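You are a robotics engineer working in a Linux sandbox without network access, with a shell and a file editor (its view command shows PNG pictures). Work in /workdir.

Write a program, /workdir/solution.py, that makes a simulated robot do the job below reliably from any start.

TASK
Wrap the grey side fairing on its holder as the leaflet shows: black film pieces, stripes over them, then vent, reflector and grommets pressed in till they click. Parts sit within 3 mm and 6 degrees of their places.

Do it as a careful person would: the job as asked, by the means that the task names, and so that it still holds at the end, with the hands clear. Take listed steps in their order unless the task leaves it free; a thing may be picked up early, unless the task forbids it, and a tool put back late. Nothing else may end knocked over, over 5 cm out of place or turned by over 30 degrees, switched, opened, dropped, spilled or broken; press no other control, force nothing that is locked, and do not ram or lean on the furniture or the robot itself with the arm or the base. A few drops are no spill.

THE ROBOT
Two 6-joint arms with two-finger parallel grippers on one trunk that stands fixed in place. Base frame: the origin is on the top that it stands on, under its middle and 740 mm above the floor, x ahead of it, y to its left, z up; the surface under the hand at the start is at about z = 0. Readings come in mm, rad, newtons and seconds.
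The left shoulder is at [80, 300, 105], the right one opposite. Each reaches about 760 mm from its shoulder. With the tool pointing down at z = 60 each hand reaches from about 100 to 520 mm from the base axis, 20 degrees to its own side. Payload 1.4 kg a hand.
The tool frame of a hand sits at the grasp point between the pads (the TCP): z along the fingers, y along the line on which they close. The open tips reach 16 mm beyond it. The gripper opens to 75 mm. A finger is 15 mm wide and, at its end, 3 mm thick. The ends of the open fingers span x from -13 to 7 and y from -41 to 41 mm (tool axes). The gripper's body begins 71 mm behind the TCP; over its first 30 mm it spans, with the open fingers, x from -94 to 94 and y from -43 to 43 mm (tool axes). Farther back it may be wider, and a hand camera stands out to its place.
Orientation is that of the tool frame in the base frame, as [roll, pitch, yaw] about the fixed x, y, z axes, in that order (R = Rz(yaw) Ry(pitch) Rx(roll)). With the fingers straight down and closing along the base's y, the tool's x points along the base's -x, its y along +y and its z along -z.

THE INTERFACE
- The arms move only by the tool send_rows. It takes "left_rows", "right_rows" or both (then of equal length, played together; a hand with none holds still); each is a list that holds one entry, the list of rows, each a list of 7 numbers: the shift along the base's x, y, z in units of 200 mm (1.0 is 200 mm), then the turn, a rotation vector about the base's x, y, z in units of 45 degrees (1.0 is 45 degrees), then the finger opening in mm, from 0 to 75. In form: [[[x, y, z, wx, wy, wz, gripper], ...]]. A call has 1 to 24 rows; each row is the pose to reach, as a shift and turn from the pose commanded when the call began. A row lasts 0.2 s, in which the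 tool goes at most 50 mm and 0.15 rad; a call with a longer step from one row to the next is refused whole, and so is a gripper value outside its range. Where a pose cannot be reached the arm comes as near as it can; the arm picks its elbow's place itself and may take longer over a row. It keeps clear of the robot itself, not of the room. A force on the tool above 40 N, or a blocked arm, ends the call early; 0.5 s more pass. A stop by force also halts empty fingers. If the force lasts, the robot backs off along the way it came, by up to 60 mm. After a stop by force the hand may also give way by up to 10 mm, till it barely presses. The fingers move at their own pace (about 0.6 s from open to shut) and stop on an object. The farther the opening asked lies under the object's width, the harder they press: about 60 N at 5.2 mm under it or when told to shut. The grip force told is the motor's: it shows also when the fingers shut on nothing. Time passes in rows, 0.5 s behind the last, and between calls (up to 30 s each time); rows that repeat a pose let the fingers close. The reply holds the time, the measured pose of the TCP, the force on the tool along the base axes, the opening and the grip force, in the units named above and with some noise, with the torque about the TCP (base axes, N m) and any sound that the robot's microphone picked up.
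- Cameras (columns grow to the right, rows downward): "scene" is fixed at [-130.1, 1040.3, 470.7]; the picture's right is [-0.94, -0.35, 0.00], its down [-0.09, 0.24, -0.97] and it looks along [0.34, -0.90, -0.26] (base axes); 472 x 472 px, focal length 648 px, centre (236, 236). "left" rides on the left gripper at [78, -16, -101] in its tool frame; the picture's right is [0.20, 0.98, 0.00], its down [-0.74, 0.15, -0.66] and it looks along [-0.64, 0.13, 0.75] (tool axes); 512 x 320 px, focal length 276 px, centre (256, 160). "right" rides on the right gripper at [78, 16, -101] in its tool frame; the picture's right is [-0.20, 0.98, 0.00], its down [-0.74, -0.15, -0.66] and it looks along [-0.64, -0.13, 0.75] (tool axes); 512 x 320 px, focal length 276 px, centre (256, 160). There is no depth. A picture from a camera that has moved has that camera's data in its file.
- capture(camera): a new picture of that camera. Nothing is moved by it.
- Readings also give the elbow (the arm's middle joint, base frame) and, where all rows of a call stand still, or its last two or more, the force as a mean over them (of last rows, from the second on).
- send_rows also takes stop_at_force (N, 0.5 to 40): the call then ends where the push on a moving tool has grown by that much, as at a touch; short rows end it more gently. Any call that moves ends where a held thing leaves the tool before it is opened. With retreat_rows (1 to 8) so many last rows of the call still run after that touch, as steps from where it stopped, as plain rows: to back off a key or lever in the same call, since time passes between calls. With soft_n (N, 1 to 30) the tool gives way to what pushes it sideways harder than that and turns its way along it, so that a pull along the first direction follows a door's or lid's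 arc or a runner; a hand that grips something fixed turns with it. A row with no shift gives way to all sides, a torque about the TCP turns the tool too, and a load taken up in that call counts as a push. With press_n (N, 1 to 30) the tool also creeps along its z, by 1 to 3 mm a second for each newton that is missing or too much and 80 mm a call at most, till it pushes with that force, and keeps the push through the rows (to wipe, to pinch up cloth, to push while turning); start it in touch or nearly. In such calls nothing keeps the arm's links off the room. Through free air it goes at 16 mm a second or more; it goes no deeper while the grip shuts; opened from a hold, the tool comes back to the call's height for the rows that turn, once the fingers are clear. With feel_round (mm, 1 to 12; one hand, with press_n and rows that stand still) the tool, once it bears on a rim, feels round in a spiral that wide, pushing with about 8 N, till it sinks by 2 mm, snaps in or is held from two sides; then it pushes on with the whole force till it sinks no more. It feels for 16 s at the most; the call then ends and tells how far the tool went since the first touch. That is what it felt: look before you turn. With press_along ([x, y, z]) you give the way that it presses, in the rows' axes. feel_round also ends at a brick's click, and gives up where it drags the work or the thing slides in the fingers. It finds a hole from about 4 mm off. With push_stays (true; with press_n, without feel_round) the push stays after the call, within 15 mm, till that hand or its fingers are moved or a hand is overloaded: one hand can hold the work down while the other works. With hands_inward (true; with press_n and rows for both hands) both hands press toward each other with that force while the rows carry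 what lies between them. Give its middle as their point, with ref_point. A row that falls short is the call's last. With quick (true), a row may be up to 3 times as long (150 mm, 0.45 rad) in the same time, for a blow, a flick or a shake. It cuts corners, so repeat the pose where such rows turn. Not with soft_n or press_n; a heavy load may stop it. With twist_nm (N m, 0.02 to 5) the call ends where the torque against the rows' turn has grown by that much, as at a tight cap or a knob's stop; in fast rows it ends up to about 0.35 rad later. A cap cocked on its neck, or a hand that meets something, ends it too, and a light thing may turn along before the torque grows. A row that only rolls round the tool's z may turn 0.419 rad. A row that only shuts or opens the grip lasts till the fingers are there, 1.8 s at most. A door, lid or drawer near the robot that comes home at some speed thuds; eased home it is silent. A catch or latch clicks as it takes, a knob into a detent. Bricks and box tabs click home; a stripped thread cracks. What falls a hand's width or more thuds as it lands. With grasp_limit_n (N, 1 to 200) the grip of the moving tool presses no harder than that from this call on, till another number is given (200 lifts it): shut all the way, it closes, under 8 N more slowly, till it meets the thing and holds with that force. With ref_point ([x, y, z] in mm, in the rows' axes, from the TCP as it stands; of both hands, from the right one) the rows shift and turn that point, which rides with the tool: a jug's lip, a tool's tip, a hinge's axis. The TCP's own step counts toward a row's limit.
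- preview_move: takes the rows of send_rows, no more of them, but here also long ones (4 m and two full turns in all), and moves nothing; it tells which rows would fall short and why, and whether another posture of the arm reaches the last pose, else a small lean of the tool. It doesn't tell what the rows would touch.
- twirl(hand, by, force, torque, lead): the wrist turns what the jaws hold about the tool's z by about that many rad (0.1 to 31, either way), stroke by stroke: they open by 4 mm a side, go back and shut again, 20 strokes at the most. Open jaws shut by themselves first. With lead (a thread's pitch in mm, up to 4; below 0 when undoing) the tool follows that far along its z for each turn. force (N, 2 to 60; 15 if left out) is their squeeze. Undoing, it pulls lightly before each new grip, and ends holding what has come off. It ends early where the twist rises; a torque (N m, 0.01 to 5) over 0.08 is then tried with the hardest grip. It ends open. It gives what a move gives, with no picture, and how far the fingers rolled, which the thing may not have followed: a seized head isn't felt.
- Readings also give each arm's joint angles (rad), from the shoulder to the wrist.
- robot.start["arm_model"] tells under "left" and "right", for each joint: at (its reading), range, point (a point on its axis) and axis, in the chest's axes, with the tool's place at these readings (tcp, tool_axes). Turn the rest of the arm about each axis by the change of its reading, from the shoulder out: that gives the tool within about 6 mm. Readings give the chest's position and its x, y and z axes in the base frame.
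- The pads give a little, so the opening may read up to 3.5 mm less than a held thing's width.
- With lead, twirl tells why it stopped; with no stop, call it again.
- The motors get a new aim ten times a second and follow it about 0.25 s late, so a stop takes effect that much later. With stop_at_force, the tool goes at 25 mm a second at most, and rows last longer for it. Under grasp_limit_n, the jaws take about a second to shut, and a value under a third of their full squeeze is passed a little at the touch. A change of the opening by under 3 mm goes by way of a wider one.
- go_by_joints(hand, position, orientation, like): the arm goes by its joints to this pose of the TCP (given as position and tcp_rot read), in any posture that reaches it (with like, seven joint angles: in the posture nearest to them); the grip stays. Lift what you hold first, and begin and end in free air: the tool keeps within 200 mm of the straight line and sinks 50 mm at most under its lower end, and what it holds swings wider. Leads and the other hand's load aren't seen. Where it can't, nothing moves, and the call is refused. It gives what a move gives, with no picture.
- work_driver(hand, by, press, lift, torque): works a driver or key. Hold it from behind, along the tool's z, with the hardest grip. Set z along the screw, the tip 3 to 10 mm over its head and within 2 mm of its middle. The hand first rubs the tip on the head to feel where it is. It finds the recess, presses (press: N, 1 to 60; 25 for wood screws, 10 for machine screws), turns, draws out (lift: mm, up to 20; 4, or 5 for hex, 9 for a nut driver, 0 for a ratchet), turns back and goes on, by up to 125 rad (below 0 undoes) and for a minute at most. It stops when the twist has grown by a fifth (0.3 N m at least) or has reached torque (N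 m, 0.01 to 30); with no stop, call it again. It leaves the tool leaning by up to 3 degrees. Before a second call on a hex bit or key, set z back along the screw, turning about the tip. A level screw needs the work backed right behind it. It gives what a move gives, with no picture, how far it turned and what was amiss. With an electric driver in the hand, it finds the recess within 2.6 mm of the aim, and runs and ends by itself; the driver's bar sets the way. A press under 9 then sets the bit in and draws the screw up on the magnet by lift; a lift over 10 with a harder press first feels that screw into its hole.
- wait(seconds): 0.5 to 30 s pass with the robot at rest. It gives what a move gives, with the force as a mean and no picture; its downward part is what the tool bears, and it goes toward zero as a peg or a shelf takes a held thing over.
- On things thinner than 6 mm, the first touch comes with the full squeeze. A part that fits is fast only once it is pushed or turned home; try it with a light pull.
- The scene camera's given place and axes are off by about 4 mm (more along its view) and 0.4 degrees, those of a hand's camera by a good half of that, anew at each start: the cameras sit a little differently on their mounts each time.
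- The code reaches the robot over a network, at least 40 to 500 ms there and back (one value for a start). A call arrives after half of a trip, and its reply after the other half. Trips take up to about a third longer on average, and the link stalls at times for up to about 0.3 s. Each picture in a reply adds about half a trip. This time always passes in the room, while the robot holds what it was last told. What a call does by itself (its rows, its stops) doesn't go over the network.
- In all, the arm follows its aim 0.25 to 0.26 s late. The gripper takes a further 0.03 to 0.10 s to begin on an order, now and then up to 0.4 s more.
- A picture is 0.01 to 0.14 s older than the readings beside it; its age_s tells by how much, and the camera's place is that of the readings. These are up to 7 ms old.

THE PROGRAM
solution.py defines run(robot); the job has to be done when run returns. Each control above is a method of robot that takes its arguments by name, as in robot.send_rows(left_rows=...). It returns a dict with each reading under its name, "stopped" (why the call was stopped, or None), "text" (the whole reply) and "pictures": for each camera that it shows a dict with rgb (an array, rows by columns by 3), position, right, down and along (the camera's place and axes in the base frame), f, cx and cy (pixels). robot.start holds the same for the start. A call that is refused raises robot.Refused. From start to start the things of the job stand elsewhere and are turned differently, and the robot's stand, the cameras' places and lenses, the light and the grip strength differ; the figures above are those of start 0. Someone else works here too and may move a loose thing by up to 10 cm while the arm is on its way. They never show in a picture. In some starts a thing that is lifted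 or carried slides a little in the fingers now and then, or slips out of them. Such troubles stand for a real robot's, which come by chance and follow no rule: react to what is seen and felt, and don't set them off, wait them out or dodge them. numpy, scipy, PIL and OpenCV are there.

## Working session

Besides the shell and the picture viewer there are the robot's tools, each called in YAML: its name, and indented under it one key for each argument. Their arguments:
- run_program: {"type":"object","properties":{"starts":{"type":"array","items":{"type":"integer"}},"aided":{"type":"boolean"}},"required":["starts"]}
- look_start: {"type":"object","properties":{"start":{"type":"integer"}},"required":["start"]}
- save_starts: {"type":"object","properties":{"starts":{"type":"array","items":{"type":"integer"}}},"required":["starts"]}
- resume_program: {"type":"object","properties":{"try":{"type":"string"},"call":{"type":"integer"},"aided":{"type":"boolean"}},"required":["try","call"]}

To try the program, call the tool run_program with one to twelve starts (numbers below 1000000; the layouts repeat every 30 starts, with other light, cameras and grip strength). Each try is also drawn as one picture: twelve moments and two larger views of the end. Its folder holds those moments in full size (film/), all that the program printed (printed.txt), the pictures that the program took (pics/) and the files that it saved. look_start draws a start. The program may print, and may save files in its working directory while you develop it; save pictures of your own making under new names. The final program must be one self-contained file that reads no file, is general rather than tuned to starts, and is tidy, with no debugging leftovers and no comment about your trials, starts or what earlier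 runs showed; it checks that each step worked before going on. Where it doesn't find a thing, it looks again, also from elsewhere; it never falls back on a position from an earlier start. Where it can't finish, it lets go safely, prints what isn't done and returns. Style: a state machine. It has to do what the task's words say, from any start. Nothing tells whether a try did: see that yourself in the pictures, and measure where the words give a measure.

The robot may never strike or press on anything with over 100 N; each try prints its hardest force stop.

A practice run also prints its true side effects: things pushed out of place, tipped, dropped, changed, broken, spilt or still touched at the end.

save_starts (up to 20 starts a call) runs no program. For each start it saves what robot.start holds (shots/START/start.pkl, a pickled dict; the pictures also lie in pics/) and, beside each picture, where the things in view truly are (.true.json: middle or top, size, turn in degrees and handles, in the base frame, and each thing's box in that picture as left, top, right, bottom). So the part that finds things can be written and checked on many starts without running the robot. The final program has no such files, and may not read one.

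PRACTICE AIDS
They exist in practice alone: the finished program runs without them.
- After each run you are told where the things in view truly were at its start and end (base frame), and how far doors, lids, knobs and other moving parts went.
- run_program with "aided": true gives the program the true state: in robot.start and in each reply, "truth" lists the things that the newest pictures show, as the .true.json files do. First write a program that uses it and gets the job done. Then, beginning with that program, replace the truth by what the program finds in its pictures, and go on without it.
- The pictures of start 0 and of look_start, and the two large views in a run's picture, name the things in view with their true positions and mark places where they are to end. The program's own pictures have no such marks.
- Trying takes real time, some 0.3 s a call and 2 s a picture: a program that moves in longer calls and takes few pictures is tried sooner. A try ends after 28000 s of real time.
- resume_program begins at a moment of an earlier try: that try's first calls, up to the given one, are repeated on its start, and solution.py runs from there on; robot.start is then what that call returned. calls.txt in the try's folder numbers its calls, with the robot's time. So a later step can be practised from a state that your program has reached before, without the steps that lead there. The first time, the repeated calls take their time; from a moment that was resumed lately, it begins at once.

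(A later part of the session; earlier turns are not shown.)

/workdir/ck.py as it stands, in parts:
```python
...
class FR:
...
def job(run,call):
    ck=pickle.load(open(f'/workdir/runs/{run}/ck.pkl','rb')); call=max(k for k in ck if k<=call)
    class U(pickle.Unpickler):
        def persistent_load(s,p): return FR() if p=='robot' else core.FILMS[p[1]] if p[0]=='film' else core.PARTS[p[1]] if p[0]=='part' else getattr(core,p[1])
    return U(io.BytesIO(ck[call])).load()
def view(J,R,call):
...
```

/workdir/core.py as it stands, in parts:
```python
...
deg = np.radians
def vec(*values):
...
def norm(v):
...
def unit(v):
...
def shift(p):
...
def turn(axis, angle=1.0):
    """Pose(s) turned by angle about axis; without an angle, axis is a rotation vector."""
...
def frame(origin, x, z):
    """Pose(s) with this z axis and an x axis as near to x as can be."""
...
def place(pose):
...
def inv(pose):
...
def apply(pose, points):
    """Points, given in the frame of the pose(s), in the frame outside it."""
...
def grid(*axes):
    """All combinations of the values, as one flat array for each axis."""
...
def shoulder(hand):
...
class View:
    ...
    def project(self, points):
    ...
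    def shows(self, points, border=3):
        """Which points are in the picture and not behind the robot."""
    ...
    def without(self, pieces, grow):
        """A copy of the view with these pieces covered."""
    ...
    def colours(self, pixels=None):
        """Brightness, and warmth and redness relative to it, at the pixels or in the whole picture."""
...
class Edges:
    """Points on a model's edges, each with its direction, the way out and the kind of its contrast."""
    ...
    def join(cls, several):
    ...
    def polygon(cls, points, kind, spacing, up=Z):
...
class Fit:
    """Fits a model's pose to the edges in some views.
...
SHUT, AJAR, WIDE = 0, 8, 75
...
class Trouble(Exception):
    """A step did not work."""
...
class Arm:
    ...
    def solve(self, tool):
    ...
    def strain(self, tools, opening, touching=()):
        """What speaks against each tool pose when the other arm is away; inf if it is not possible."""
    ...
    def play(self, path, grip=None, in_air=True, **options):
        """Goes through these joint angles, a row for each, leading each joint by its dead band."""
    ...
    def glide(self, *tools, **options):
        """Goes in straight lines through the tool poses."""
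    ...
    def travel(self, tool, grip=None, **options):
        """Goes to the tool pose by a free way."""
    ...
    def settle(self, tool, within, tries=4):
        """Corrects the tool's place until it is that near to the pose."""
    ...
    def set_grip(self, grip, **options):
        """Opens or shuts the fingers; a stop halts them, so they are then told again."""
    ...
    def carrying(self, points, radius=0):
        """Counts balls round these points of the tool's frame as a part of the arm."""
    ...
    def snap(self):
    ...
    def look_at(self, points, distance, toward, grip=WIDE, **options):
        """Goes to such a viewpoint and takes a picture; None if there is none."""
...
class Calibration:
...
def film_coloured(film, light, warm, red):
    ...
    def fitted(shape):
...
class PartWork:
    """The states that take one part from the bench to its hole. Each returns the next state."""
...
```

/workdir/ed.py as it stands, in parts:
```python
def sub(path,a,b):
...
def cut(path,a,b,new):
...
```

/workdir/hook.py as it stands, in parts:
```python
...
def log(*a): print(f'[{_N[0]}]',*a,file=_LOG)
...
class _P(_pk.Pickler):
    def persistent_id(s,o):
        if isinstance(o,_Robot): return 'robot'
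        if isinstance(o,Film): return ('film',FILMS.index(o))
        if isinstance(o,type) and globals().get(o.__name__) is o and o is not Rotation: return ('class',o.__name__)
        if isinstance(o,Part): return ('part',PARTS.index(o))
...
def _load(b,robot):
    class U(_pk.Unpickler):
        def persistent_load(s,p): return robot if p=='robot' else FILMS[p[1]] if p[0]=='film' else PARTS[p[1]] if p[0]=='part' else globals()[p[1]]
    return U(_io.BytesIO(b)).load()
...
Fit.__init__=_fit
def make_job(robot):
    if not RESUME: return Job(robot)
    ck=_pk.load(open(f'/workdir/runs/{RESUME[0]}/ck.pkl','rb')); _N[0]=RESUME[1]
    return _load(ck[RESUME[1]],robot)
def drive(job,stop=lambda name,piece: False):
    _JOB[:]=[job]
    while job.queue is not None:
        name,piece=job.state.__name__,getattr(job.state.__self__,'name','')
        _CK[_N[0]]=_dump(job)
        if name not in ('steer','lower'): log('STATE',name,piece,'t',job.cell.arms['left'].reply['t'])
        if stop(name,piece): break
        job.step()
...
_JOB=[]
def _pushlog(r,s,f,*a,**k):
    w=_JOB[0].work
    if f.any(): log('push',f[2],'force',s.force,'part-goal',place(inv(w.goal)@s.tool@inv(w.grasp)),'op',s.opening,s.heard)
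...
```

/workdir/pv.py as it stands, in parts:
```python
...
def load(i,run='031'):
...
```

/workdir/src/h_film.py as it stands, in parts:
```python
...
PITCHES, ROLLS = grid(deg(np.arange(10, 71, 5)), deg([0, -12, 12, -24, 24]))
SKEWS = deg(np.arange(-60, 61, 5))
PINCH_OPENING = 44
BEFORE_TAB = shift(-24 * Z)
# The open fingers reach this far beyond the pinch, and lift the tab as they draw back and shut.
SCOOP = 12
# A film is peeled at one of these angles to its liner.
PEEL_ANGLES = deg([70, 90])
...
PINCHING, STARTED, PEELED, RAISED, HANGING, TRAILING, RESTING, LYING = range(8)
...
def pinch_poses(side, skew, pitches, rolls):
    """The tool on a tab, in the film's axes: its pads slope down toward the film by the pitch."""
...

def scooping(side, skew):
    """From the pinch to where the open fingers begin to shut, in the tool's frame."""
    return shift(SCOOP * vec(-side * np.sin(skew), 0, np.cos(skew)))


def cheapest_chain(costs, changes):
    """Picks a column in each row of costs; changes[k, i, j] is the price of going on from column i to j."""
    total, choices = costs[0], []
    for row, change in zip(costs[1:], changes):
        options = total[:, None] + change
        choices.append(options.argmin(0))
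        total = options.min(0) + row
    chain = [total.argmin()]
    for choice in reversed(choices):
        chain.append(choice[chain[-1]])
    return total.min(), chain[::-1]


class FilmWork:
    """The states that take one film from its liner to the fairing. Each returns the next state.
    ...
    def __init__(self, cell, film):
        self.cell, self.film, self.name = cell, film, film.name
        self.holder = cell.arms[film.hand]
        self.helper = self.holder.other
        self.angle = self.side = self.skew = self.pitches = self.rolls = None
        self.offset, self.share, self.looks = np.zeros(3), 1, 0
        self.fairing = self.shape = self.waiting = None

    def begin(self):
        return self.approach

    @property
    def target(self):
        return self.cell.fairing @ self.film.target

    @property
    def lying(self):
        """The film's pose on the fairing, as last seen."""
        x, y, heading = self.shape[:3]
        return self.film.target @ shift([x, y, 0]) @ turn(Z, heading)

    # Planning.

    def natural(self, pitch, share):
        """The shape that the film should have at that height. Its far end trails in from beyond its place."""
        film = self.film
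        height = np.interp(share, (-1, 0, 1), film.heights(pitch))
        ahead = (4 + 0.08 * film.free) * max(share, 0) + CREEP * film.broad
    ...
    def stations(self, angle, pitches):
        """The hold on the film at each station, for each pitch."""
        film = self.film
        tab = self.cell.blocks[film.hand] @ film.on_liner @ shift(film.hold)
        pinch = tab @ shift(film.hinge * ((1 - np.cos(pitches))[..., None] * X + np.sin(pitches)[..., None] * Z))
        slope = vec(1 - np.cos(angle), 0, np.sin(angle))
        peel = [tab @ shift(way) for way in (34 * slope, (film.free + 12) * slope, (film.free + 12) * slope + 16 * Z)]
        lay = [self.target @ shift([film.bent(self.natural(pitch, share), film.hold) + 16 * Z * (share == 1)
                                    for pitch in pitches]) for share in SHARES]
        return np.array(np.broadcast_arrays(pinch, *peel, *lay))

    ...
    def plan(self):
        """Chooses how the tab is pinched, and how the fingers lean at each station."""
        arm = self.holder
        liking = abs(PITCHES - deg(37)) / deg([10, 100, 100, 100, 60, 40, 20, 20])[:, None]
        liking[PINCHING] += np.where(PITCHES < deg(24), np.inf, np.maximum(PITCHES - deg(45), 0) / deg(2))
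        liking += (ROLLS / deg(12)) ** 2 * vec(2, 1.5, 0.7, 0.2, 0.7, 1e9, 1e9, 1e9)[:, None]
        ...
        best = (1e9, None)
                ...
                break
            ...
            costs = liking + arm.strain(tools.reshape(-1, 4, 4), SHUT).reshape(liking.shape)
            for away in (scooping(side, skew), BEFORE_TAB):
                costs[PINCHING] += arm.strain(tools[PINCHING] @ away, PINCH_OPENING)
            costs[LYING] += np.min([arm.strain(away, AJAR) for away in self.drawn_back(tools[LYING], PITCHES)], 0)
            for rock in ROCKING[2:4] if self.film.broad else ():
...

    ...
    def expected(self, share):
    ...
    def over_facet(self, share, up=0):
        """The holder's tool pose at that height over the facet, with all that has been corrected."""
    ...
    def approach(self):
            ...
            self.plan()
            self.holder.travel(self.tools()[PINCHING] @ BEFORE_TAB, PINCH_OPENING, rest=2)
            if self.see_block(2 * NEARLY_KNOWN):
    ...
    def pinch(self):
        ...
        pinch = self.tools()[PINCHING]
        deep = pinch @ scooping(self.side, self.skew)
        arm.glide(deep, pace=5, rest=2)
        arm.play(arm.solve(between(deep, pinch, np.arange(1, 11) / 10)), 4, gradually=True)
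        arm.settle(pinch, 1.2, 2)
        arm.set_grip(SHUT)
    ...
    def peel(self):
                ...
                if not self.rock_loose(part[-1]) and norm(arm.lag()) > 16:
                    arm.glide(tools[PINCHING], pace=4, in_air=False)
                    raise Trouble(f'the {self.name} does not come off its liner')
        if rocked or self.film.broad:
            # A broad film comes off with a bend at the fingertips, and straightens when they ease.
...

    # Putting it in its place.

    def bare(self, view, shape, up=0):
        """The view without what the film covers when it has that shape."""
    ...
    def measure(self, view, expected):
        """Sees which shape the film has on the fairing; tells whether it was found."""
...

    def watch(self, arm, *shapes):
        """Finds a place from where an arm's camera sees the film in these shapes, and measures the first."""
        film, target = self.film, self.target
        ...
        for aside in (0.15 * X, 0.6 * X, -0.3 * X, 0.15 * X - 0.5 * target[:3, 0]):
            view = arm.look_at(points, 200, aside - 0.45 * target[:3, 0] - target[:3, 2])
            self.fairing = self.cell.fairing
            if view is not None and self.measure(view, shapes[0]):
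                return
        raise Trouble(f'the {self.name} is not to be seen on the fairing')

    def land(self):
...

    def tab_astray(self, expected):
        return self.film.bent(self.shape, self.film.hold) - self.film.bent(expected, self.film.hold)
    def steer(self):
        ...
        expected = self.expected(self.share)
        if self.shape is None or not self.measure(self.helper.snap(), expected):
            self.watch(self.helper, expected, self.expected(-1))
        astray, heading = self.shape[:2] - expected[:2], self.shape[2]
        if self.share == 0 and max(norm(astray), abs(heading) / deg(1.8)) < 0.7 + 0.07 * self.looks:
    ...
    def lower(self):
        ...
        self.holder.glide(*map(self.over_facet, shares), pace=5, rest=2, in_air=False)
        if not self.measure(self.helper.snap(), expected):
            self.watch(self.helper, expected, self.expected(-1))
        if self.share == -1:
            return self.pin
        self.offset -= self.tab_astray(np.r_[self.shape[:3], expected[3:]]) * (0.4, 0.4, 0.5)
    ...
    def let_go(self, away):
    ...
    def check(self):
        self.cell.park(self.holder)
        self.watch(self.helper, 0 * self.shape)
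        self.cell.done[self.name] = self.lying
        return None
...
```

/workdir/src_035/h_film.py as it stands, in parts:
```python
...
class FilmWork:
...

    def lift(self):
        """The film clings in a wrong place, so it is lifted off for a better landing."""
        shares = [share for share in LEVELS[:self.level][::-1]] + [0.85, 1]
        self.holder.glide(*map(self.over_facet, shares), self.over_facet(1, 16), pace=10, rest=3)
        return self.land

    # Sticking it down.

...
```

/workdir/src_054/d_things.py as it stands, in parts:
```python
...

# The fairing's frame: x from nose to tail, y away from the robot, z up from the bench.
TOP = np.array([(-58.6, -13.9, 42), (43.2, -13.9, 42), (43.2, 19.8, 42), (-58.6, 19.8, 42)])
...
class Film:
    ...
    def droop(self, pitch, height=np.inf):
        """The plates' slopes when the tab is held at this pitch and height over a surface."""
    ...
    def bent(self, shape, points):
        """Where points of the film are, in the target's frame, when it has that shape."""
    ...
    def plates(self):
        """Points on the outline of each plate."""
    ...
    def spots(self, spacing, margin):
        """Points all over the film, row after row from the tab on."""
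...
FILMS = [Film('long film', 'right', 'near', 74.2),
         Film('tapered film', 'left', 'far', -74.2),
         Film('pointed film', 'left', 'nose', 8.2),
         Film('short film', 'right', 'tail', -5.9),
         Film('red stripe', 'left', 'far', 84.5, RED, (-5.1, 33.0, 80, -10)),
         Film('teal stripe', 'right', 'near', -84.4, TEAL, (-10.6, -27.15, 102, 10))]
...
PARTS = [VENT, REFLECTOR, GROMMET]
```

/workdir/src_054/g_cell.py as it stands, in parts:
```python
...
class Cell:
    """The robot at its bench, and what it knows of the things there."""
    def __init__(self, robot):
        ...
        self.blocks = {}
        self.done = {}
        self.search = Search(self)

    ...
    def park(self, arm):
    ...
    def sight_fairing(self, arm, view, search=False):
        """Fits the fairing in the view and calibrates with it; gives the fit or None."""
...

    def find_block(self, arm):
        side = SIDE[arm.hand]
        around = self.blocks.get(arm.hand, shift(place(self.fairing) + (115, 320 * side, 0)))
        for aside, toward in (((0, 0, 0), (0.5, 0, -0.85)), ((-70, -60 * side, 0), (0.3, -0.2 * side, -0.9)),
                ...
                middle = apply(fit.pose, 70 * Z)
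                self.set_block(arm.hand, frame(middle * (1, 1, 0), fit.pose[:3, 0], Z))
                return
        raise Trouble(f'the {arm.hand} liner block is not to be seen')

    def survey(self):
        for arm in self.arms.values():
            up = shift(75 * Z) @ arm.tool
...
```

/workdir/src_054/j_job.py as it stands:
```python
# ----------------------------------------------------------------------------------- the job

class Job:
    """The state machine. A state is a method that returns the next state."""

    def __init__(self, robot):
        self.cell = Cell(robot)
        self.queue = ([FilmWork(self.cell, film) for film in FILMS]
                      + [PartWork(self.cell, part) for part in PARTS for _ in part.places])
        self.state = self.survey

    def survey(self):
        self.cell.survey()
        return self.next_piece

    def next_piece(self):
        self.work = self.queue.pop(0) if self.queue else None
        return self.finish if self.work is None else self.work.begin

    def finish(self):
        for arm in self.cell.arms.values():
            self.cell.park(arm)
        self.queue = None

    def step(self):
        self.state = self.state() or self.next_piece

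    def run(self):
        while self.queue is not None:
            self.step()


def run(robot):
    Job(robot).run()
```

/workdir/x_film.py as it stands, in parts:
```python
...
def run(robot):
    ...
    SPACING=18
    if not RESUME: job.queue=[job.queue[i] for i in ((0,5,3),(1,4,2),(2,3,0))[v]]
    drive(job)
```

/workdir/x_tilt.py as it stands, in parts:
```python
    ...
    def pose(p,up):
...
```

View /workdir/v/m.png

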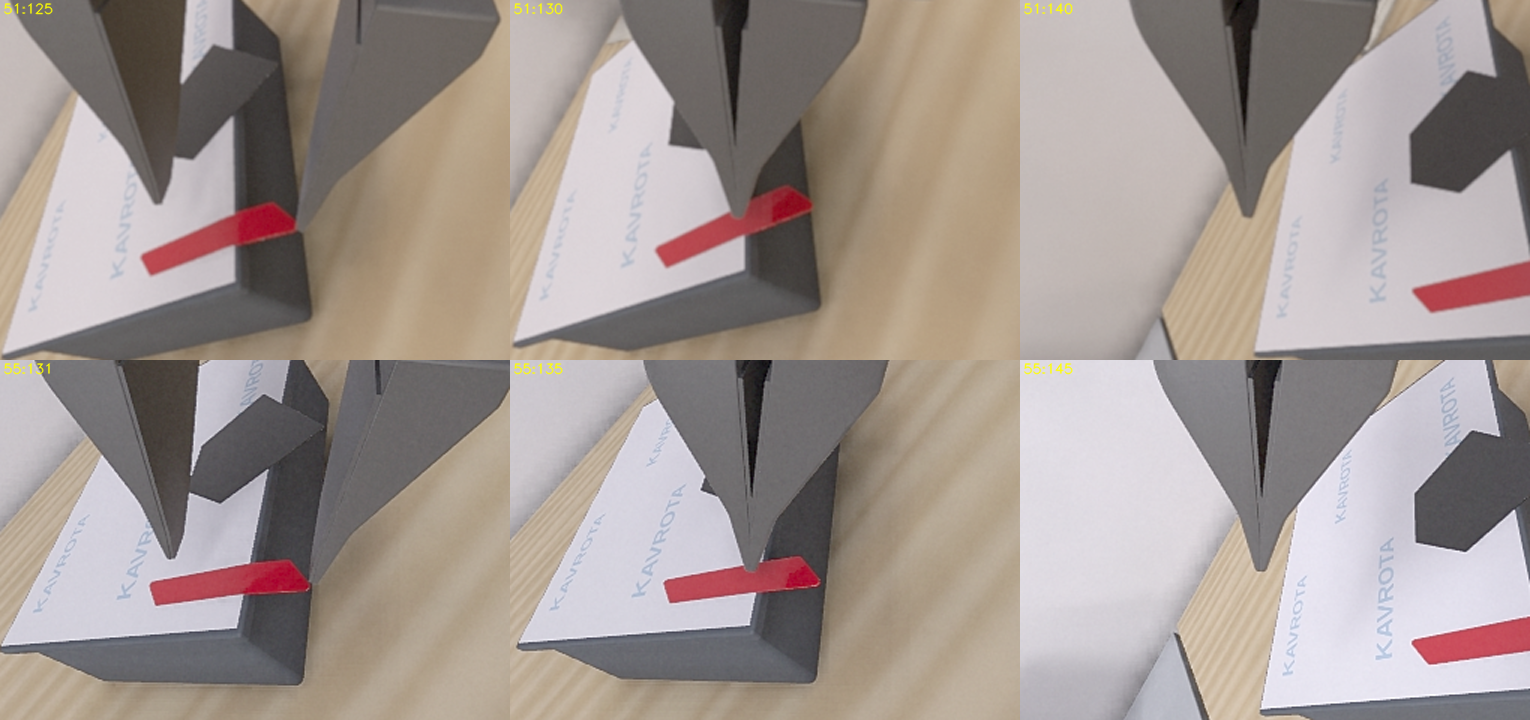

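```bash
cd /workdir && cat src/i_part.py; sed -n 110,244p src/c_see.py
```

```text
# ---------------------------------------------------------------------------- pressing parts in

# At the pick and at the hole, the hand first stops this far off and takes a picture.
STAND_OFF = 28


class Search:
    """Looks over the bench, patch by patch, and keeps the blobs that may be parts."""

    def __init__(self, cell):
        self.cell, self.blobs = cell, []
        x, y = grid(np.arange(130, 620, 20), np.arange(-700, 440, 20))
        self.spots = np.c_[x, y, np.full(len(x), 21)]
        self.unseen, self.bare = np.ones(len(x), bool), np.zeros(len(x), bool)

    def arms_for(self, point):
        return sorted(self.cell.arms.values(), key=lambda arm: norm(shoulder(arm.hand) - point))

    def look(self, points, distance, toward, level=21):
        """A picture of the points, with everything blanked out that stands above that level; or None."""
        for arm in self.arms_for(points.mean(0)):
            self.cell.park(arm.other)
            view = arm.look_at(points, distance, toward)
            if view is not None:
                view.cover([apply(block @ film.on_liner, film.outline)
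                            for hand, block in self.cell.blocks.items() for film in self.cell.films_on(hand)], 7)
                return self.cell.bench.blank_out(view, level)
        return None

    def forget(self, point, reach):
        """Takes the bench round the point as not seen."""
        self.unseen |= norm(self.spots - point) < reach
        self.blobs = [blob for blob in self.blobs if norm(blob[0] - point) > reach]

    def scan(self, around, slant):
        """Looks at the best patch that is still unseen."""
        bench = self.cell.bench
        possible = (bench.distance(self.spots, VAGUE) > 0) & (apply(inv(self.cell.fairing), self.spots)[:, 0] < 450)
        self.unseen &= possible
        spots = self.spots[self.unseen]
        if not len(spots):
            return
        near = norm(spots[:, None] - spots) < 110
        best = np.argmax(np.sqrt(near.sum(1)) / (norm(spots - around) + 120))
        view = self.look(spots[near[best]], 290, vec((spots[best, 0] - 250) / 800, slant, -1))
        self.unseen &= norm(self.spots - spots[best]) > 35
        if view is None:
            return
        floor = self.spots - 15 * Z
        sight = floor - view.eye
        seen = (view.shows(floor, 12) & ~bench.hides(floor, view.eye, VAGUE)
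                & (norm(sight) < 440) & (unit(sight)[:, 2] < -0.6))
        self.unseen &= ~seen
        _, warm, _ = view.colours(view.project(floor[seen]))
        self.bare[seen] = (warm > 0.3) & (warm < 0.62)
        for blob in spot_parts(view):
            if norm(self.spots[possible] - blob[0]).min() < 25:
                twins = [b for b in self.blobs if norm(b[0] - blob[0]) < 18 and b[1] is blob[1]]
                self.blobs = [b for b in self.blobs if norm(b[0] - blob[0]) >= 18 or b[1] is not blob[1]]
                self.blobs.append(min(twins + [blob], key=lambda b: b[2]))

    def examine(self, part, point):
        """The pose of such a part near the point, from close-ups in two directions; or None."""
        box = point + corners(-np.ones(3), np.ones(3)) * (part.radius, part.radius, 0) * 0.8 + 8 * Z
        outward = unit((point - shoulder(self.arms_for(point)[0].hand)) * (1, 1, 0))
        views = [self.look(box, 160, 0.75 * apply(turn(Z, aside), outward) - Z) for aside in deg([-50, 50])]
        views = [view for view in views if view is not None]
        return recognise(views, part, point) if views else None

    def find(self, part, around):
        """The pose of a loose part of this kind. The search spreads out from a point."""
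        for slant in (0, 0.35, -0.35):
            while True:
                fussy = self.unseen.any()
                likely = [k for k, (_, kind, doubt, *_) in enumerate(self.blobs)
                          if (kind is part and doubt < 0.55) or (not fussy and kind.round == part.round)]
                if likely:
                    point = self.blobs.pop(min(likely, key=lambda k: self.blobs[k][2]))[0]
                    pose = self.examine(part, point)
                    if pose is not None:
                        self.blobs = [b for b in self.blobs if norm(b[0] - place(pose)) > part.radius]
                        return pose
                    if fussy:
                        self.unseen |= norm(self.spots - point) < 110
                        around = point
                elif fussy:
                    self.scan(around, slant)
                else:
                    break
            self.unseen[:] = True
        raise Trouble(f'no loose {part.name} is to be seen')

    def free_spots(self):
        """Places on the bench where a part can be put down."""
        floor = self.spots * (1, 1, 0)
        taken = ~self.bare | (self.cell.bench.distance(self.spots - 15 * Z, VAGUE + ('bench',)) < 10)
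        return floor[(norm(floor[:, None] - floor[taken]) > 30).all(1)]


class PartWork:
    """The states that take one part from the bench to its hole. Each returns the next state."""

    def __init__(self, cell, part):
        self.cell, self.part, self.name = cell, part, part.name
        self.pose = self.arm = self.grasp = self.goal = self.hole = None
        self.last_seen = None

    def begin(self):
        self.pose = self.cell.search.find(self.part, place(self.cell.fairing) if self.last_seen is None else self.last_seen)
        self.pose[2, 3] -= min(apply(self.pose, self.part.points)[:, 2].min(), 0)
        self.last_seen = apply(self.pose, self.part.middle)
        return self.approach

    # Planning.

    def grasps(self, upright):
        """Tool poses in the part's frame, with how each is turned about the peg and leans from it."""
        part = self.part
        headings = range(0, 360, 15 if part.round else 180 if upright else 90)
        heading, lean = grid(deg(headings), deg(range(-50, 51, 10) if upright else range(-140, 141, 10)))
        height = np.where(part.round | (abs(np.sin(heading)) < 0.5), part.grip_at, 1)
        return shift(height[:, None] * Z) @ turn(Z, heading) @ turn(Y, lean + np.pi) @ shift(2.8 * Z), heading, lean

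    def opening(self, grasp):
        return min(np.ptp(self.part.points @ grasp[:3, 1]) + (15 if self.part.round else 9), WIDE)

    def cost_of(self, arm, tools, opening, way_off):
        """What speaks against these tool poses, and against the way to them; inf if they are not possible."""
        downward = np.arccos(np.clip(-tools[:, 2, 2], -1, 1))
        costs = np.where(downward < deg(66), (downward / deg(30)) ** 2 + np.maximum(tools[:, 2, 0], 0), np.inf)
        for poses in (tools, way_off):
            fine = np.isfinite(costs)
            costs[fine] += arm.strain(poses[fine], opening, ('clutter',))
        return costs

    def picks(self, arm, upright):
        """The best few grasps for each lean: their costs, poses, headings and leans."""
        grasps, heading, lean = self.grasps(upright)
        tools = self.pose @ grasps
        costs = 8 * tools[:, 2, 1] ** 2
        openings = np.round([self.opening(grasp) for grasp in grasps], -1)
        for opening in np.unique(openings):
            same = openings == opening
            costs[same] += self.cost_of(arm, tools[same], self.opening(grasps[same][0]),
                                        tools[same] @ shift(-STAND_OFF * Z))
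        best = [k for value in np.unique(lean)
                for k in np.argsort(np.where(lean == value, costs, np.inf))[:1 if self.part.round else 4]
                if np.isfinite(costs[k]) and lean[k] == value]
        return [(costs[k], grasps[k], heading[k], lean[k]) for k in best]

    def ways_in(self, arm, pick):
        """The best way to bring the part, held so, to each of its free holes."""
        cost, grasp, heading, lean = pick
        spins = turn(Z, deg(np.arange(0, 360 if self.part.round else 1, 15)))
        for hole, at in self.part.places.items():
            if hole not in self.cell.done:
                goals = self.cell.fairing @ shift(at) @ spins
                tools = goals @ shift(2 * Z) @ grasp
                inward = unit((place(self.cell.fairing) - place(tools)) * (1, 1, 0))
                costs = (self.cost_of(arm, tools, self.opening(grasp) - 6, shift((STAND_OFF + 5) * Z) @ tools)
                         + 0.4 * (tools[:, :3, 0] * inward).sum(1))
                yield cost + costs.min(), arm, grasp, goals[costs.argmin()], hole

    def ways_down(self, arm, pick, spots):
        """The best way to put the part, held so, down on one of the spots as upright as can be."""
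        cost, grasp, heading, lean = pick
        tilt = lean - np.clip(lean, -deg(50), deg(50))
        attitudes = turn(Z, deg(np.arange(0, 360, 30))) @ turn(Y, -tilt) @ turn(Z, -heading)
        height = 1 - apply(attitudes[0], self.part.points)[:, 2].min()
        goals = (shift(spots + height * Z)[:, None] @ attitudes).reshape(-1, 4, 4)
        costs = self.cost_of(arm, goals @ grasp, self.opening(grasp), shift(STAND_OFF * Z) @ goals @ grasp)
        costs += norm(place(goals) - place(self.pose)) / 300
        return cost + costs.min() + 20 * abs(tilt), arm, grasp, goals[costs.argmin()], None

    def plan(self):
        """Chooses arm, grasp and hole. A part that lies, or that must change hands, is put down first."""
        upright = self.pose[2, 2] > np.cos(deg(12))
        picks = [(arm, pick) for arm in self.cell.arms.values() for pick in self.picks(arm, upright)]
        ways = [way for arm, pick in picks if upright for way in self.ways_in(arm, pick)]
        if not any(np.isfinite(way[0]) for way in ways):
            spots = self.cell.search.free_spots()
            wanted = vec(220, 0, 0) if upright else place(self.pose)
            spots = spots[np.argsort(norm(spots - wanted))[:24:2]]
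            ways = [self.ways_down(arm, pick, spots) for arm, pick in picks if len(spots)]
        ways = [way for way in ways if np.isfinite(way[0])]
        if not ways:
            raise Trouble(f'neither arm can take the {self.name} where it lies')
        _, self.arm, self.grasp, self.goal, self.hole = min(ways, key=lambda way: way[0])

    # Taking the part.

    def approach(self):
        """Brings the open fingers over the part, and makes sure where it is."""
        self.plan()
        arm = self.arm
        self.cell.park(arm.other)
        tool = self.pose @ self.grasp @ shift(-STAND_OFF * Z)
        arm.travel(shift(18 * Z) @ tool, self.opening(self.grasp))
        for _ in range(3):
            arm.glide(tool, pace=12, rest=3)
            fit = fit_part(arm.snap(), self.part, self.pose, (4, 4, 4, 0.02, 0.02, 0.01 if self.part.round else 0.06))
            if fit is None:
                self.cell.search.forget(self.last_seen, 120)
                raise Trouble(f'the {self.name} is no longer where it was')
            self.pose = fit.pose
            tool = self.pose @ self.grasp @ shift(-STAND_OFF * Z)
            if norm(place(tool) - place(arm.tool)) < 5:
                break
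        return self.take

    def in_hand(self, view):
        """Sees how the part sits in the fingers; tells whether it was found."""
        guess = view.tool @ inv(self.grasp)
        fit = fit_part(view, self.part, guess, (2, 2, 1.5, 0.04, 0.04, 0.01 if self.part.round else 0.05), (8, 5, 3, 2))
        if fit:
            self.grasp = inv(fit.pose) @ view.tool
        return bool(fit)

    def holds(self):
        return self.arm.opening > 8

    def take(self):
        arm, tool = self.arm, self.pose @ self.grasp
        arm.glide(tool @ shift(-16 * Z), tool, pace=6, rest=2)
        arm.settle(tool, 1.2)
        self.grasp = inv(self.pose) @ arm.tool
        arm.set_grip(SHUT, grasp_limit_n=30)
        self.grasp[:3, 3] -= self.grasp[:3, 1] * (self.grasp[:3, 1] @ (place(self.grasp) - self.part.grip_at * Z))
        arm.glide(shift(14 * Z) @ tool, shift(14 * Z) @ tool @ shift(-20 * Z), pace=8, rest=3)
        if not self.holds():
            raise Trouble(f'the {self.name} was not taken')
        self.in_hand(arm.snap())
        return self.set_down if self.hole is None else self.bring

    def carry(self, goal):
        """Brings the part to a pose over the goal."""
        arm = self.arm
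        with arm.carrying(apply(inv(self.grasp), corners(self.part.low, self.part.high))):
            arm.travel(shift((STAND_OFF + 5) * Z) @ goal @ self.grasp, pace=25, rest=3)
        if not self.holds():
            raise Trouble(f'the {self.name} has slipped out of the fingers')

    def let_go(self, opening):
        arm = self.arm
        arm.push(0 * Z)
        arm.set_grip(opening, grasp_limit_n=200)
        arm.glide(arm.tool @ shift(-14 * Z), shift(14 * Z) @ arm.tool @ shift(-14 * Z), pace=8)

    def set_down(self):
        self.carry(self.goal)
        self.last_seen = apply(self.goal, self.part.middle)
        self.arm.glide(shift(-3 * Z) @ self.goal @ self.grasp, pace=5, rest=2, in_air=False)
        self.let_go(self.opening(self.grasp))
        self.cell.search.blobs.insert(0, (self.last_seen, self.part, -1))
        return self.begin

    # Putting it in.

    def bring(self):
        """Brings the part over its hole, and sees where both are."""
        arm, cell, part = self.arm, self.cell, self.part
        self.carry(self.goal)
        self.last_seen = place(self.goal)
        view = arm.snap()
        self.in_hand(view)
        view.cover([apply(view.tool @ inv(self.grasp), part.points)], 3)
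        fit = Fit([view], lambda v, pose: fairing_edges(v, pose, cell.done), cell.fairing,
                  (2, 2, 1.5, 0.003, 0.003, 0.006), (7, 5, 3, 2))
        if fit.found >= 20 and fit.share > 0.5:
            self.goal = fit.pose @ inv(cell.fairing) @ self.goal
        return self.insert

    def probe(self, offset):
        """Lowers the peg that far beside the supposed hole; tells where the part stops, from its seat."""
        arm, seated = self.arm, self.goal @ shift(offset) @ self.grasp
        over = shift((self.part.depth + 3) * Z) @ seated
        arm.glide(over, pace=6, rest=2)
        arm.settle(over, 0.8, 2)
        arm.glide(shift(-Z) @ seated, pace=3, rest=2, in_air=False)
        return place(inv(self.goal) @ arm.tool @ inv(self.grasp))

    def withdraw(self):
        self.arm.push(0 * Z, 1)
        self.arm.glide(shift(4 * Z) @ self.arm.tool, pace=4)

    def insert(self):
        """Feels for the hole with the peg, each time where it is now most likely to be."""
        x, y = grid(*[np.arange(-5, 5.1, 0.5)] * 2)
        offsets = np.c_[x, y, 0 * x]
        likely = np.exp(-0.5 * (norm(offsets) / 1.6) ** 2)
        self.arm.heard = ''
        for _ in range(20):
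            stop = self.probe(offsets[likely.argmax()])
            if stop[2] < self.part.depth / 2:
                break
            likely *= 1 - 0.85 * np.exp(-0.5 * (norm(offsets - stop * (1, 1, 0)) / 1.0) ** 2)
            self.withdraw()
        else:
            raise Trouble(f'the {self.name} does not find its hole')
        self.goal = self.goal @ shift(stop * (1, 1, 0))
        self.click(IN_GRIP)
        self.let_go(self.opening(self.grasp) - 6)
        return self.check if self.clicked() else self.press

    def clicked(self):
        return self.arm.heard.rfind('snap') > self.arm.heard.rfind('pop')

    def click(self, forces):
        for force in forces:
            if not self.clicked():
                self.arm.push(-force * Z)

    def press(self):
        """Presses on the part with the shut fingertips until it clicks."""
        arm = self.arm
        tools = arm.fingertips_on(apply(self.goal, self.part.high * Z)[None], Z)
        if tools is None:
            raise Trouble(f'the {self.name} cannot be pressed')
        arm.travel(shift(22 * Z) @ tools[0], SHUT)
        arm.glide(shift(6 * Z) @ tools[0], pace=6, rest=2)
        arm.settle(shift(6 * Z) @ tools[0], 1, 2)
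        arm.glide(shift(-2 * Z) @ tools[0], pace=3, rest=1, in_air=False)
        self.click(ON_TOP)
        arm.push(0 * Z)
        arm.glide(shift(25 * Z) @ tools[0], pace=10, rest=2)
        return self.check

    def check(self):
        part, cell = self.part, self.cell
        cell.bench.solids[self.hole] = Solid.box(part.low, part.high).at(self.goal)
        box = apply(self.goal, corners(part.low * (1, 1, 0), part.high))
        outward = unit((place(self.goal) - place(cell.fairing)) * (1, 1, 0))
        view = self.arm.look_at(box[1::2] + 3 * Z, 170, 0.3 * X - 0.4 * outward - Z)
        cell.done[self.hole] = inv(cell.fairing) @ self.goal
        return None


IN_GRIP = (4, 6, 8, 10, 12)
ON_TOP = (4, 6, 8, 10, 12, 15, 18, 22)

                     for name in ('points', 'along', 'outward', 'kinds')))

    @classmethod
    def line(cls, a, b, kind, spacing, up=Z):
        """The edge from a to b of a face that lies on its left."""
        t = spaced(a, b, spacing, 2)[:-1, None]
        along = np.tile(unit(b - a), (len(t), 1))
        return cls(a + t * (b - a), along, unit(np.cross(along, up)), kind)

    @classmethod
    def polygon(cls, points, kind, spacing, up=Z):
        return cls.join([cls.line(a, b, kind, spacing, up) for a, b in sides(points)])

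    @classmethod
    def circle(cls, centre, radius, kind, count=12):
        outward = apply(turn(Z, np.arange(count) * 2 * np.pi / count), X)
        return cls(centre + radius * outward, np.cross(Z, outward), outward, kind)

    @classmethod
    def outline(cls, pieces, kinds, view, pose, spacing=2.5):
        """The silhouette of convex pieces at that pose, a point every few pixels."""
        flat = [view.project(apply(pose, piece)) for piece in pieces]
        hulls = [cv2.convexHull(u.astype(np.float32), returnPoints=False)[:, 0] for u in flat]
        eye = apply(inv(pose), view.eye)
        found = []
        for piece, u, hull, kind in zip(pieces, flat, hulls, kinds):
            following = np.roll(hull, -1)
            ends = np.r_[0, np.cumsum(norm(u[following] - u[hull]))]
            at = np.arange(spacing / 2, min(ends[-1], 3000), spacing)
            k = np.searchsorted(ends, at) - 1
            a, b = piece[hull[k]], piece[following[k]]
            points = a + ((at - ends[k]) / np.diff(ends)[k])[:, None] * (b - a)
            found.append(cls(points, unit(b - a), unit(np.cross(b - a, points - eye)), kind))
        edges = cls.join(found)
        pixel = np.median(norm(edges.points - eye)) / view.focal
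        probe = view.project(apply(pose, edges.points + 1.5 * pixel * edges.outward))
        free = np.ones(len(edges), bool)
        for u, hull in zip(flat, hulls):
            a, side = u[hull], u[np.roll(hull, -1)] - u[hull]
            off = probe[:, None] - a
            free &= (side[:, 0] * off[..., 1] - side[:, 1] * off[..., 0]).min(1) < 0
        return edges[free]

    def at(self, pose):
        r = pose[:3, :3].T
        return Edges(apply(pose, self.points), self.along @ r, self.outward @ r, self.kinds)

    def facing(self, eye):
        return (unit(eye - self.points) * self.outward).sum(-1)


def search_edges(view, edges, reach):
    """Looks across each edge for its contrast: the edge's normal in the picture, how many pixels
    out the contrast lies, and whether it was found."""
    pixels = view.project(edges.points)
    along = unit(view.project(edges.points + 0.5 * edges.along) - pixels)
    normal = along[:, ::-1] * (1, -1)
    normal *= np.sign(((view.project(edges.points + 0.5 * edges.outward) - pixels) * normal).sum(1))[:, None]
    offsets = np.arange(-reach - 1.5, reach + 1.6, 0.5)
    spots = pixels[:, None] + offsets[:, None] * normal[:, None]
    profile = sample(view.layers, spots[:, :, None] + vec(-1, 0, 1)[:, None] * along[:, None, None]).mean(2)
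    rise, offsets = profile[:, 4:] - profile[:, :-4], offsets[2:-2]
    score = np.einsum('nsc,nkc->nsk', rise, edges.kinds).max(-1)
    contrast = score / (0.5 * (profile[:, 4:, 0] + profile[:, :-4, 0]) + 0.15)
    peak = (score[:, 1:-1] >= score[:, :-2]) & (score[:, 1:-1] >= score[:, 2:])
    liking = np.minimum(contrast, 1.2 + 0.2 * contrast) * np.exp(-0.5 * (offsets / reach) ** 2)
    best = np.argmax(liking[:, 1:-1] * peak, 1) + 1
    rows = np.arange(len(best))
    before, here, after = (score[rows, best + k] for k in (-1, 0, 1))
    fine = 0.25 * (before - after) / np.minimum(before - 2 * here + after, -1e-6)
    return normal, offsets[best] + np.clip(fine, -0.5, 0.5), peak[rows, best - 1] & (contrast[rows, best] > 0.35)


def best_step(slopes, misses, found, reach, prior, strayed):
    """A robust least-squares step toward found edges, its information, and how many of them then agree."""
    step = np.zeros(len(prior))
    for scale in (reach / 2, reach / 3, reach / 5, reach / 5):
        weights = found / (1 + ((misses - slopes @ step) / scale) ** 2) / max(0.6, reach / 3) ** 2
        info = (slopes.T * weights) @ slopes
        step = np.linalg.solve(info + prior, slopes.T @ (weights * misses) - prior @ strayed)
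    return step, info, int((found & (abs(misses - slopes @ step) < 1)).sum())


class Fit:
    """Fits a model's pose to the edges in some views.

    edges_in(view, pose) gives the edges, in the model's frame, that the view should show. spread is
    how far the pose may stray from the first guess (shift and turn, model axes), and reaches are
    the search widths in pixels, one for each round.
    """

    def __init__(self, views, edges_in, pose, spread, reaches):
        self.pose, prior = pose, np.diag(1 / np.square(spread))
        for reach in reaches:
            rows = [self._measure(view, edges_in(view, self.pose), reach) for view in views]
            slopes, misses, found = (np.concatenate(column) for column in zip(*rows))
            step, self.info, self.found = best_step(slopes, misses, found, reach, prior, step_of(inv(pose) @ self.pose))
            self.pose = self.pose @ nudge(step)
        self.seen = len(found)
        self.share = self.found / max(self.seen, 1)

    def _measure(self, view, edges, reach):
        edges = edges[view.shows(apply(self.pose, edges.points))]
        if not len(edges):
            return np.zeros((0, 6)), np.zeros(0), np.zeros(0, bool)
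        placed = edges.at(self.pose)
        normal, misses, found = search_edges(view, placed, reach)
        pixels = view.project(placed.points)
        slope = np.stack([((view.project(placed.points + 0.1 * axis) - pixels) * normal).sum(1) / 0.1
                          for axis in self.pose[:3, :3].T], 1)
        return np.c_[slope, np.cross(edges.points, slope)], misses, found


def match_plan(view, z, low, high, evidence, pattern, headings, cell=4.0):
    """Finds a pattern on the level z within an area: its best pose and how well it matches.

    evidence(light, warm, red) rates the picture's colours; pattern holds (polygon, weight) pairs,
    each drawn over the ones before it.
    """
    x, y = np.meshgrid(np.arange(low[0], high[0], cell), np.arange(low[1], high[1], cell))
    points = np.dstack([x, y, np.full(x.shape, z)])
    plan = (evidence(*view.colours(view.project(points))) * view.shows(points)).astype(np.float32)
    half = int(max(norm(polygon[:, :2]).max() for polygon, _ in pattern) / cell) + 1
    best = (None, -np.inf)
    for heading in headings:
        kernel = np.zeros((2 * half + 1,) * 2, np.float32)
        for polygon, weight in pattern:
            fill(kernel, apply(turn(Z, heading), polygon)[:, :2] / cell + half + 0.5, weight)
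        score = cv2.filter2D(plan, -1, kernel / abs(kernel).sum(), borderType=cv2.BORDER_CONSTANT)
        spot = np.unravel_index(score.argmax(), score.shape)
        if score[spot] > best[1]:
            best = shift(points[spot] * (1, 1, 0)) @ turn(Z, heading), score[spot]
    return best
```

```bash
cd /workdir && python3 - <<'E'
from ed import *
p='src/h_film.py'
sub(p,"""PINCH_OPENING = 44
BEFORE_TAB = shift(-24 * Z)
# The open fingers reach this far beyond the pinch, and lift the tab as they draw back and shut.
SCOOP = 12
""","""BEFORE_TAB = shift(-24 * Z)
# As the fingers shut they draw back, so that the lower one lifts the tab's end on an arc of this radius.
SCOOP = 29
""")
cut(p,"def scooping(","def cheapest_chain",'''def pinch_opening(pitch):
    return 2 * SCOOP * np.sin(np.minimum(pitch + deg(15), deg(72)))


def scooping(side, skew, opening):
    """From the pinch to where the tool is when the fingers are that far open, in the tool's frame."""
    beyond = SCOOP - np.sqrt(SCOOP ** 2 - (opening / 2) ** 2) + 0.05 * opening
    return shift(np.multiply.outer(beyond, vec(-side * np.sin(skew), 0, np.cos(skew))))


''')
sub(p,"""            for away in (scooping(side, skew), BEFORE_TAB):
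                costs[PINCHING] += arm.strain(tools[PINCHING] @ away, PINCH_OPENING)
""","""            for away in (scooping(side, skew, pinch_opening(PITCHES)), BEFORE_TAB):
                costs[PINCHING] += arm.strain(tools[PINCHING] @ away, pinch_opening(deg(35)))
""")
sub(p,"""        self.fairing = self.shape = self.waiting = None

    def begin(self):
        return self.approach
""","""        self.fairing = self.shape = self.waiting = None
        self.on_liner = film.on_liner

    def begin(self):
        return self.approach

    def recovery(self, state):
        \"\"\"The state to go on with after trouble in that state.\"\"\"
        return {self.pinch: self.find_again, self.peel: self.find_again,
                self.land: self.lift, self.steer: self.lift}.get(state, state)

    def give_up(self, state):
        \"\"\"Lays a film that hangs from the hand back on its liner, and lets go.\"\"\"
        arm = self.holder
        if state in (self.carry, self.land, self.steer, self.lift):
            tools = self.tools()
            self.bring(tools[RAISED])
            arm.glide(*tools[RAISED::-1], pace=10)
        arm.set_grip(AJAR)
        arm.glide(arm.tool @ BEFORE_TAB, pace=6)
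""")
sub(p,"tab = self.cell.blocks[film.hand] @ film.on_liner @ shift(film.hold)","tab = self.cell.blocks[film.hand] @ self.on_liner @ shift(film.hold)")
sub(p,"self.holder.travel(self.tools()[PINCHING] @ BEFORE_TAB, PINCH_OPENING, rest=2)","self.holder.travel(self.tools()[PINCHING] @ BEFORE_TAB, pinch_opening(self.pitches[PINCHING]), rest=2)")
cut(p,"        deep = pinch @ scooping(","        arm.settle(pinch, 1.2, 2)","""        way = pinch @ scooping(self.side, self.skew, np.linspace(arm.grip, 4, 11))
        arm.glide(way[0], pace=5, rest=2)
        arm.play(arm.solve(way[1:]), 4, gradually=True)
""")
sub(p,"""                    arm.glide(tools[PINCHING], pace=4, in_air=False)
""","""                    arm.glide(tools[PINCHING], pace=4, in_air=False)
                    self.let_go(tools[PINCHING] @ BEFORE_TAB)
""")
cut(p,"        if rocked or self.film.broad:","    # Putting it in its place.",'''        if rocked:
            self.straighten()
        view = arm.snap().without(apply(arm.tool, self.hanging(self.film.plates())), 5)
        points = apply(self.cell.blocks[arm.hand] @ self.on_liner, self.film.spots(4, 3))
        points = points[view.shows(points)]
        if len(points) > 5 and film_coloured(self.film, *view.colours(view.project(points))).mean() > 0.5:
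            raise Trouble(f'the {self.name} is still on its liner')
        return self.carry

    def straighten(self):
        """Rocking leaves a broad film bent at the fingertips till they ease. A long one would swing round."""
        if self.film.broad:
            self.holder.set_grip(3)
            self.holder.set_grip(SHUT)

    def find_again(self):
        """Sees how the film lies on its liner after it was missed or lost."""
        view, block = self.cell.find_block(self.holder)
        edges = Edges.polygon(self.film.outline, self.film.kind, 3)
        x, y, heading = grid([0, -12, 12], [0, -12, 12], deg([0, -12, 12]))
        fit = max((Fit([view], lambda v, pose: edges, guess, (8, 8, 0.01, 1e-4, 1e-4, 0.15), (10, 7, 5, 3, 2))
                   for guess in block @ self.on_liner @ shift(np.c_[x, y, 0 * x]) @ turn(Z, heading)),
                  key=lambda fit: fit.found)
        if fit.share < 0.55:
            raise Trouble(f'the {self.name} is not on its liner')
        self.on_liner = inv(block) @ fit.pose
        return self.approach

    def hanging(self, points):
        """Where points of the film are, in the tool's frame, when it hangs from the raised hand."""
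        film, pitch = self.film, self.pitches[RAISED]
        shape = np.r_[0, 0, 0, 0, film.droop(pitch)]
        return apply(inv(pinch_poses(self.side, self.skew, pitch, self.rolls[RAISED])),
                     film.bent(shape, points) - film.bent(shape, film.hold))

    def bring(self, tool):
        with self.holder.carrying(self.hanging(np.outer(self.film.joints[1:], X)), 8):
            self.holder.travel(tool, pace=25, rest=4)

    def carry(self):
        arm = self.holder
        self.bring(self.over_facet(1, 16))
        self.cell.sight_fairing(arm, self.bare(arm.snap(), self.expected(1), 16))
        return self.land

''')
sub(p,'''and measures the first."""''','''and measures the first."""''')
sub(p,"""            if view is not None and self.measure(view, shapes[0]):
                return
        raise Trouble(f'the {self.name} is not to be seen on the fairing')
""","""            if view is not None and self.measure(view, shapes[0]):
                return True
        return False
""")
sub(p,"""    def tab_astray(self""",'''    def lift(self):
        """Lifts the film off the fairing, to land it anew."""
        self.holder.glide(*map(self.over_facet, (0.55, 0.75, 0.9, 1)), self.over_facet(1, 16), pace=8, rest=2)
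        self.straighten()
        return self.land

    def tab_astray(self''')
sub(p,"""        if self.shape is None or not self.measure(self.helper.snap(), expected):
            self.watch(self.helper, expected, self.expected(-1))
""","""        if not (self.shape is not None and self.measure(self.helper.snap(), expected)
                or self.watch(self.helper, expected, self.expected(-1))):
            raise Trouble(f'the {self.name} is not to be seen on the fairing')
""")
sub(p,"""        if not self.measure(self.helper.snap(), expected):
            self.watch(self.helper, expected, self.expected(-1))
        if self.share == -1:
""","""        if not self.measure(self.helper.snap(), expected):
            self.shape = np.r_[self.shape[:3], expected[3:]]
        if self.share == -1:
""")
sub(p,"""        self.watch(self.helper, 0 * self.shape)
        self.cell.done""","""        if not self.watch(self.helper, 0 * self.shape):
            self.cell.faults.append(f'the {self.name} was laid, but could not be checked')
        elif norm(self.shape[:2]) > TOLERANCE or abs(self.shape[2]) > TURN_TOLERANCE:
            self.cell.faults.append(f'the {self.name} lies {norm(self.shape[:2]):.1f} mm and '
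                                    f'{np.degrees(abs(self.shape[2])):.0f} degrees off its place')
        self.cell.done""")
s=open(p).read().replace("watch(self.helper, ","watch(").replace("def watch(self, arm, *shapes)","def watch(self, *shapes)").replace("view = arm.look_at(points, 200,","view = self.helper.look_at(points, 200,").replace("an arm's camera sees the film in these shapes, and measures the first.","the helper sees the film in these shapes; tells whether it has the first.")
open(p,'w').write(s)
sub('src/d_things.py',"# The fairing's frame:","TOLERANCE, TURN_TOLERANCE = 3, deg(6)\n\n# The fairing's frame:")

p='src/g_cell.py'
sub(p,"        self.done = {}\n","        self.done, self.faults = {}, []\n")
sub(p,"""    def find_block(self, arm):
""",'''    def find_block(self, arm):
        """Looks for the arm's liner block; gives the view, and the block's pose as fitted in it."""
''')
sub(p,"""fit.pose[:3, 0], Z))
                return
""","""fit.pose[:3, 0], Z))
                return view, fit.pose
""")
cut(p,"\n    def survey(self):",None,'''

class Survey:
    """The states that calibrate the arms and find the fairing and the liner blocks."""
    name = 'survey of the bench'

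    def __init__(self, cell):
        self.cell, self.arms = cell, list(cell.arms.values())

    def recovery(self, state):
        return state

    def give_up(self, state):
        """Nothing is held yet."""

    def begin(self):
        """Raises both hands over whatever may stand on the bench."""
        for arm in self.arms:
            up = shift((190 - arm.tcp[2, 3]) * Z) @ arm.tool
            outward = unit(np.cross(Z, place(up) - shoulder(arm.hand)))
            arm.glide(frame(place(up), up[:3, 0], apply(turn(outward, deg(-20)), -Z)))
        return self.calibrate

    def calibrate(self):
        self.cell.park(self.arms[0].other)
        self.cell.calibrate(self.arms[0])
        del self.arms[0]
        return self.calibrate if self.arms else self.find_blocks

    def find_blocks(self):
        cell = self.cell
        for arm in cell.arms.values():
            if arm.hand not in cell.blocks:
                cell.park(arm.other)
                cell.find_block(arm)
        del cell.bench.solids['unknown']
        return None


''')
open('src/j_job.py','w').write('''# ----------------------------------------------------------------------------------- the job

TRIES = 5


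class Job:
    """The state machine. A state is a method that returns the next state, or None when its work is done.

    A state that fails raises Trouble. Its work then names the state to go on with, a few times.
    """

    def __init__(self, robot):
        self.cell, self.refused = Cell(robot), robot.Refused
        self.queue = ([Survey(self.cell)] + [FilmWork(self.cell, film) for film in FILMS]
                      + [PartWork(self.cell, part) for part in PARTS for _ in part.places])
        self.state, self.troubles = self.queue[0].begin, []

    def next_work(self):
        del self.queue[0]
        self.troubles = []
        return self.queue[0].begin if self.queue else self.finish

    def give_up(self):
        with contextlib.suppress(Trouble, self.refused):
            self.queue[0].give_up(self.troubles[-1])
        self.cell.faults += [f'the {work.name} is not done' for work in self.queue]
        return self.finish

    def finish(self):
        """Takes the hands clear, and tells how it went."""
        for arm in self.cell.arms.values():
            arm.claim = []
            with contextlib.suppress(Trouble, self.refused):
                self.cell.park(arm)
        print('Amiss: ' + '; '.join(self.cell.faults) if self.cell.faults else 'The fairing is wrapped and fitted.')
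        return self.end

    def end(self):
        """The last state."""

    def step(self):
        try:
            self.state = self.state() or self.next_work
        except (Trouble, self.refused) as trouble:
            print(f'Trouble: {trouble}')
            self.troubles.append(self.state)
            self.state = self.queue[0].recovery(self.state) if len(self.troubles) < TRIES else self.give_up

    def run(self):
        while self.state != self.end:
            self.step()


def run(robot):
    Job(robot).run()
''')
p='hook.py'
sub(p,"while job.queue is not None:","while job.state!=job.end:")
sub(p,"w=_JOB[0].work","w=_JOB[0].queue[0]")
sub(p,"def persistent_id(s,o):\n","def persistent_id(s,o):\n        if isinstance(o,type) and o.__name__=='Refused': return ('refused',)\n")
sub(p,"return robot if p=='robot' else","return robot if p=='robot' else robot.Refused if p[0]=='refused' else")
sub(p,"def make_job(robot):","def print(*a,_p=print): log('PRINT',*a); _p(*a)\ndef make_job(robot):")
sub('ck.py',"return FR() if p=='robot' else","return FR() if p=='robot' else FR.Refused if p[0]=='refused' else")
sub('ck.py',"    return U(io.BytesIO(ck[call])).load()","    J=U(io.BytesIO(ck[call])).load()\n    if not hasattr(J,'work'): J.work=J.queue[0] if J.queue else None\n    return J")
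sub('x_film.py',"job.queue=[job.queue[i] for i in","job.queue[1:]=[job.queue[i+1] for i in")
E
cat replay.py; cat x_mix.py x_all.py; python3 build.py; grep -n "PINCH_OPENING" src/* t_*.py | head
```

```text
"""a robot that gives the recorded replies"""
from ck import *
class End(Exception): pass
class Replay:
    class Refused(Exception): pass
    def __init__(s,run,call=0): s.R=rec(run); s.n=call; s.start=s.R[0][2] if 0 in s.R else None
    def __getattr__(s,name):
        if name.startswith('_'): raise AttributeError(name)
        def call(**k):
            s.n+=1
            if s.n not in s.R or s.R[s.n][0]!=name: raise End((s.n,name))
            return s.R[s.n][2]
        return call
def resumed(run,call):
    J=job(run,call); r=Replay(run,call)
    for a in J.cell.arms.values(): a.robot=r
    return J
@dev
def run(robot):
    global SLANT,TRAIL,SPACING,IN_GRIP
    job=make_job(robot); v=variant()
    if v%2==0:
        job.queue=job.queue[6:]
        if v%4==2: IN_GRIP=()
        ins=PartWork.insert
        def insert(s):
            s.arm.heard=''; rnd=np.random.default_rng(len(job.queue)+v)
            for k in range(10 if len(job.queue)>1 else 0):
                s.probe(np.r_[rnd.uniform(-2.5,2.5,2),0])
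                if s.arm.heard: s.let_go(s.opening(s.grasp)-6); return s.check
                s.arm.push(0*Z,1); s.arm.glide(shift((s.part.depth+3)*Z)@s.goal@s.grasp,pace=4)
            s.in_hand(s.arm.snap())
            return ins(s)
        PartWork.insert=insert
    else:
        job.queue=job.queue[:6]; SPACING=22
        SLANT,TRAIL={1:(20,0.08),3:(0,0.0),5:(20,0.16)}[v]
        al=FilmWork.align
        def align(s):
            r=al(s)
            if r==s.tack and s.landings<4: s.lift(); s.holder.glide(s.tools()[HANGING],pace=6,rest=4); return s.land
            return r
        FilmWork.align=align
    drive(job,lambda n,p: job.cell.arms['left'].reply['t']>650)
@dev
def run(robot): drive(make_job(robot))
```

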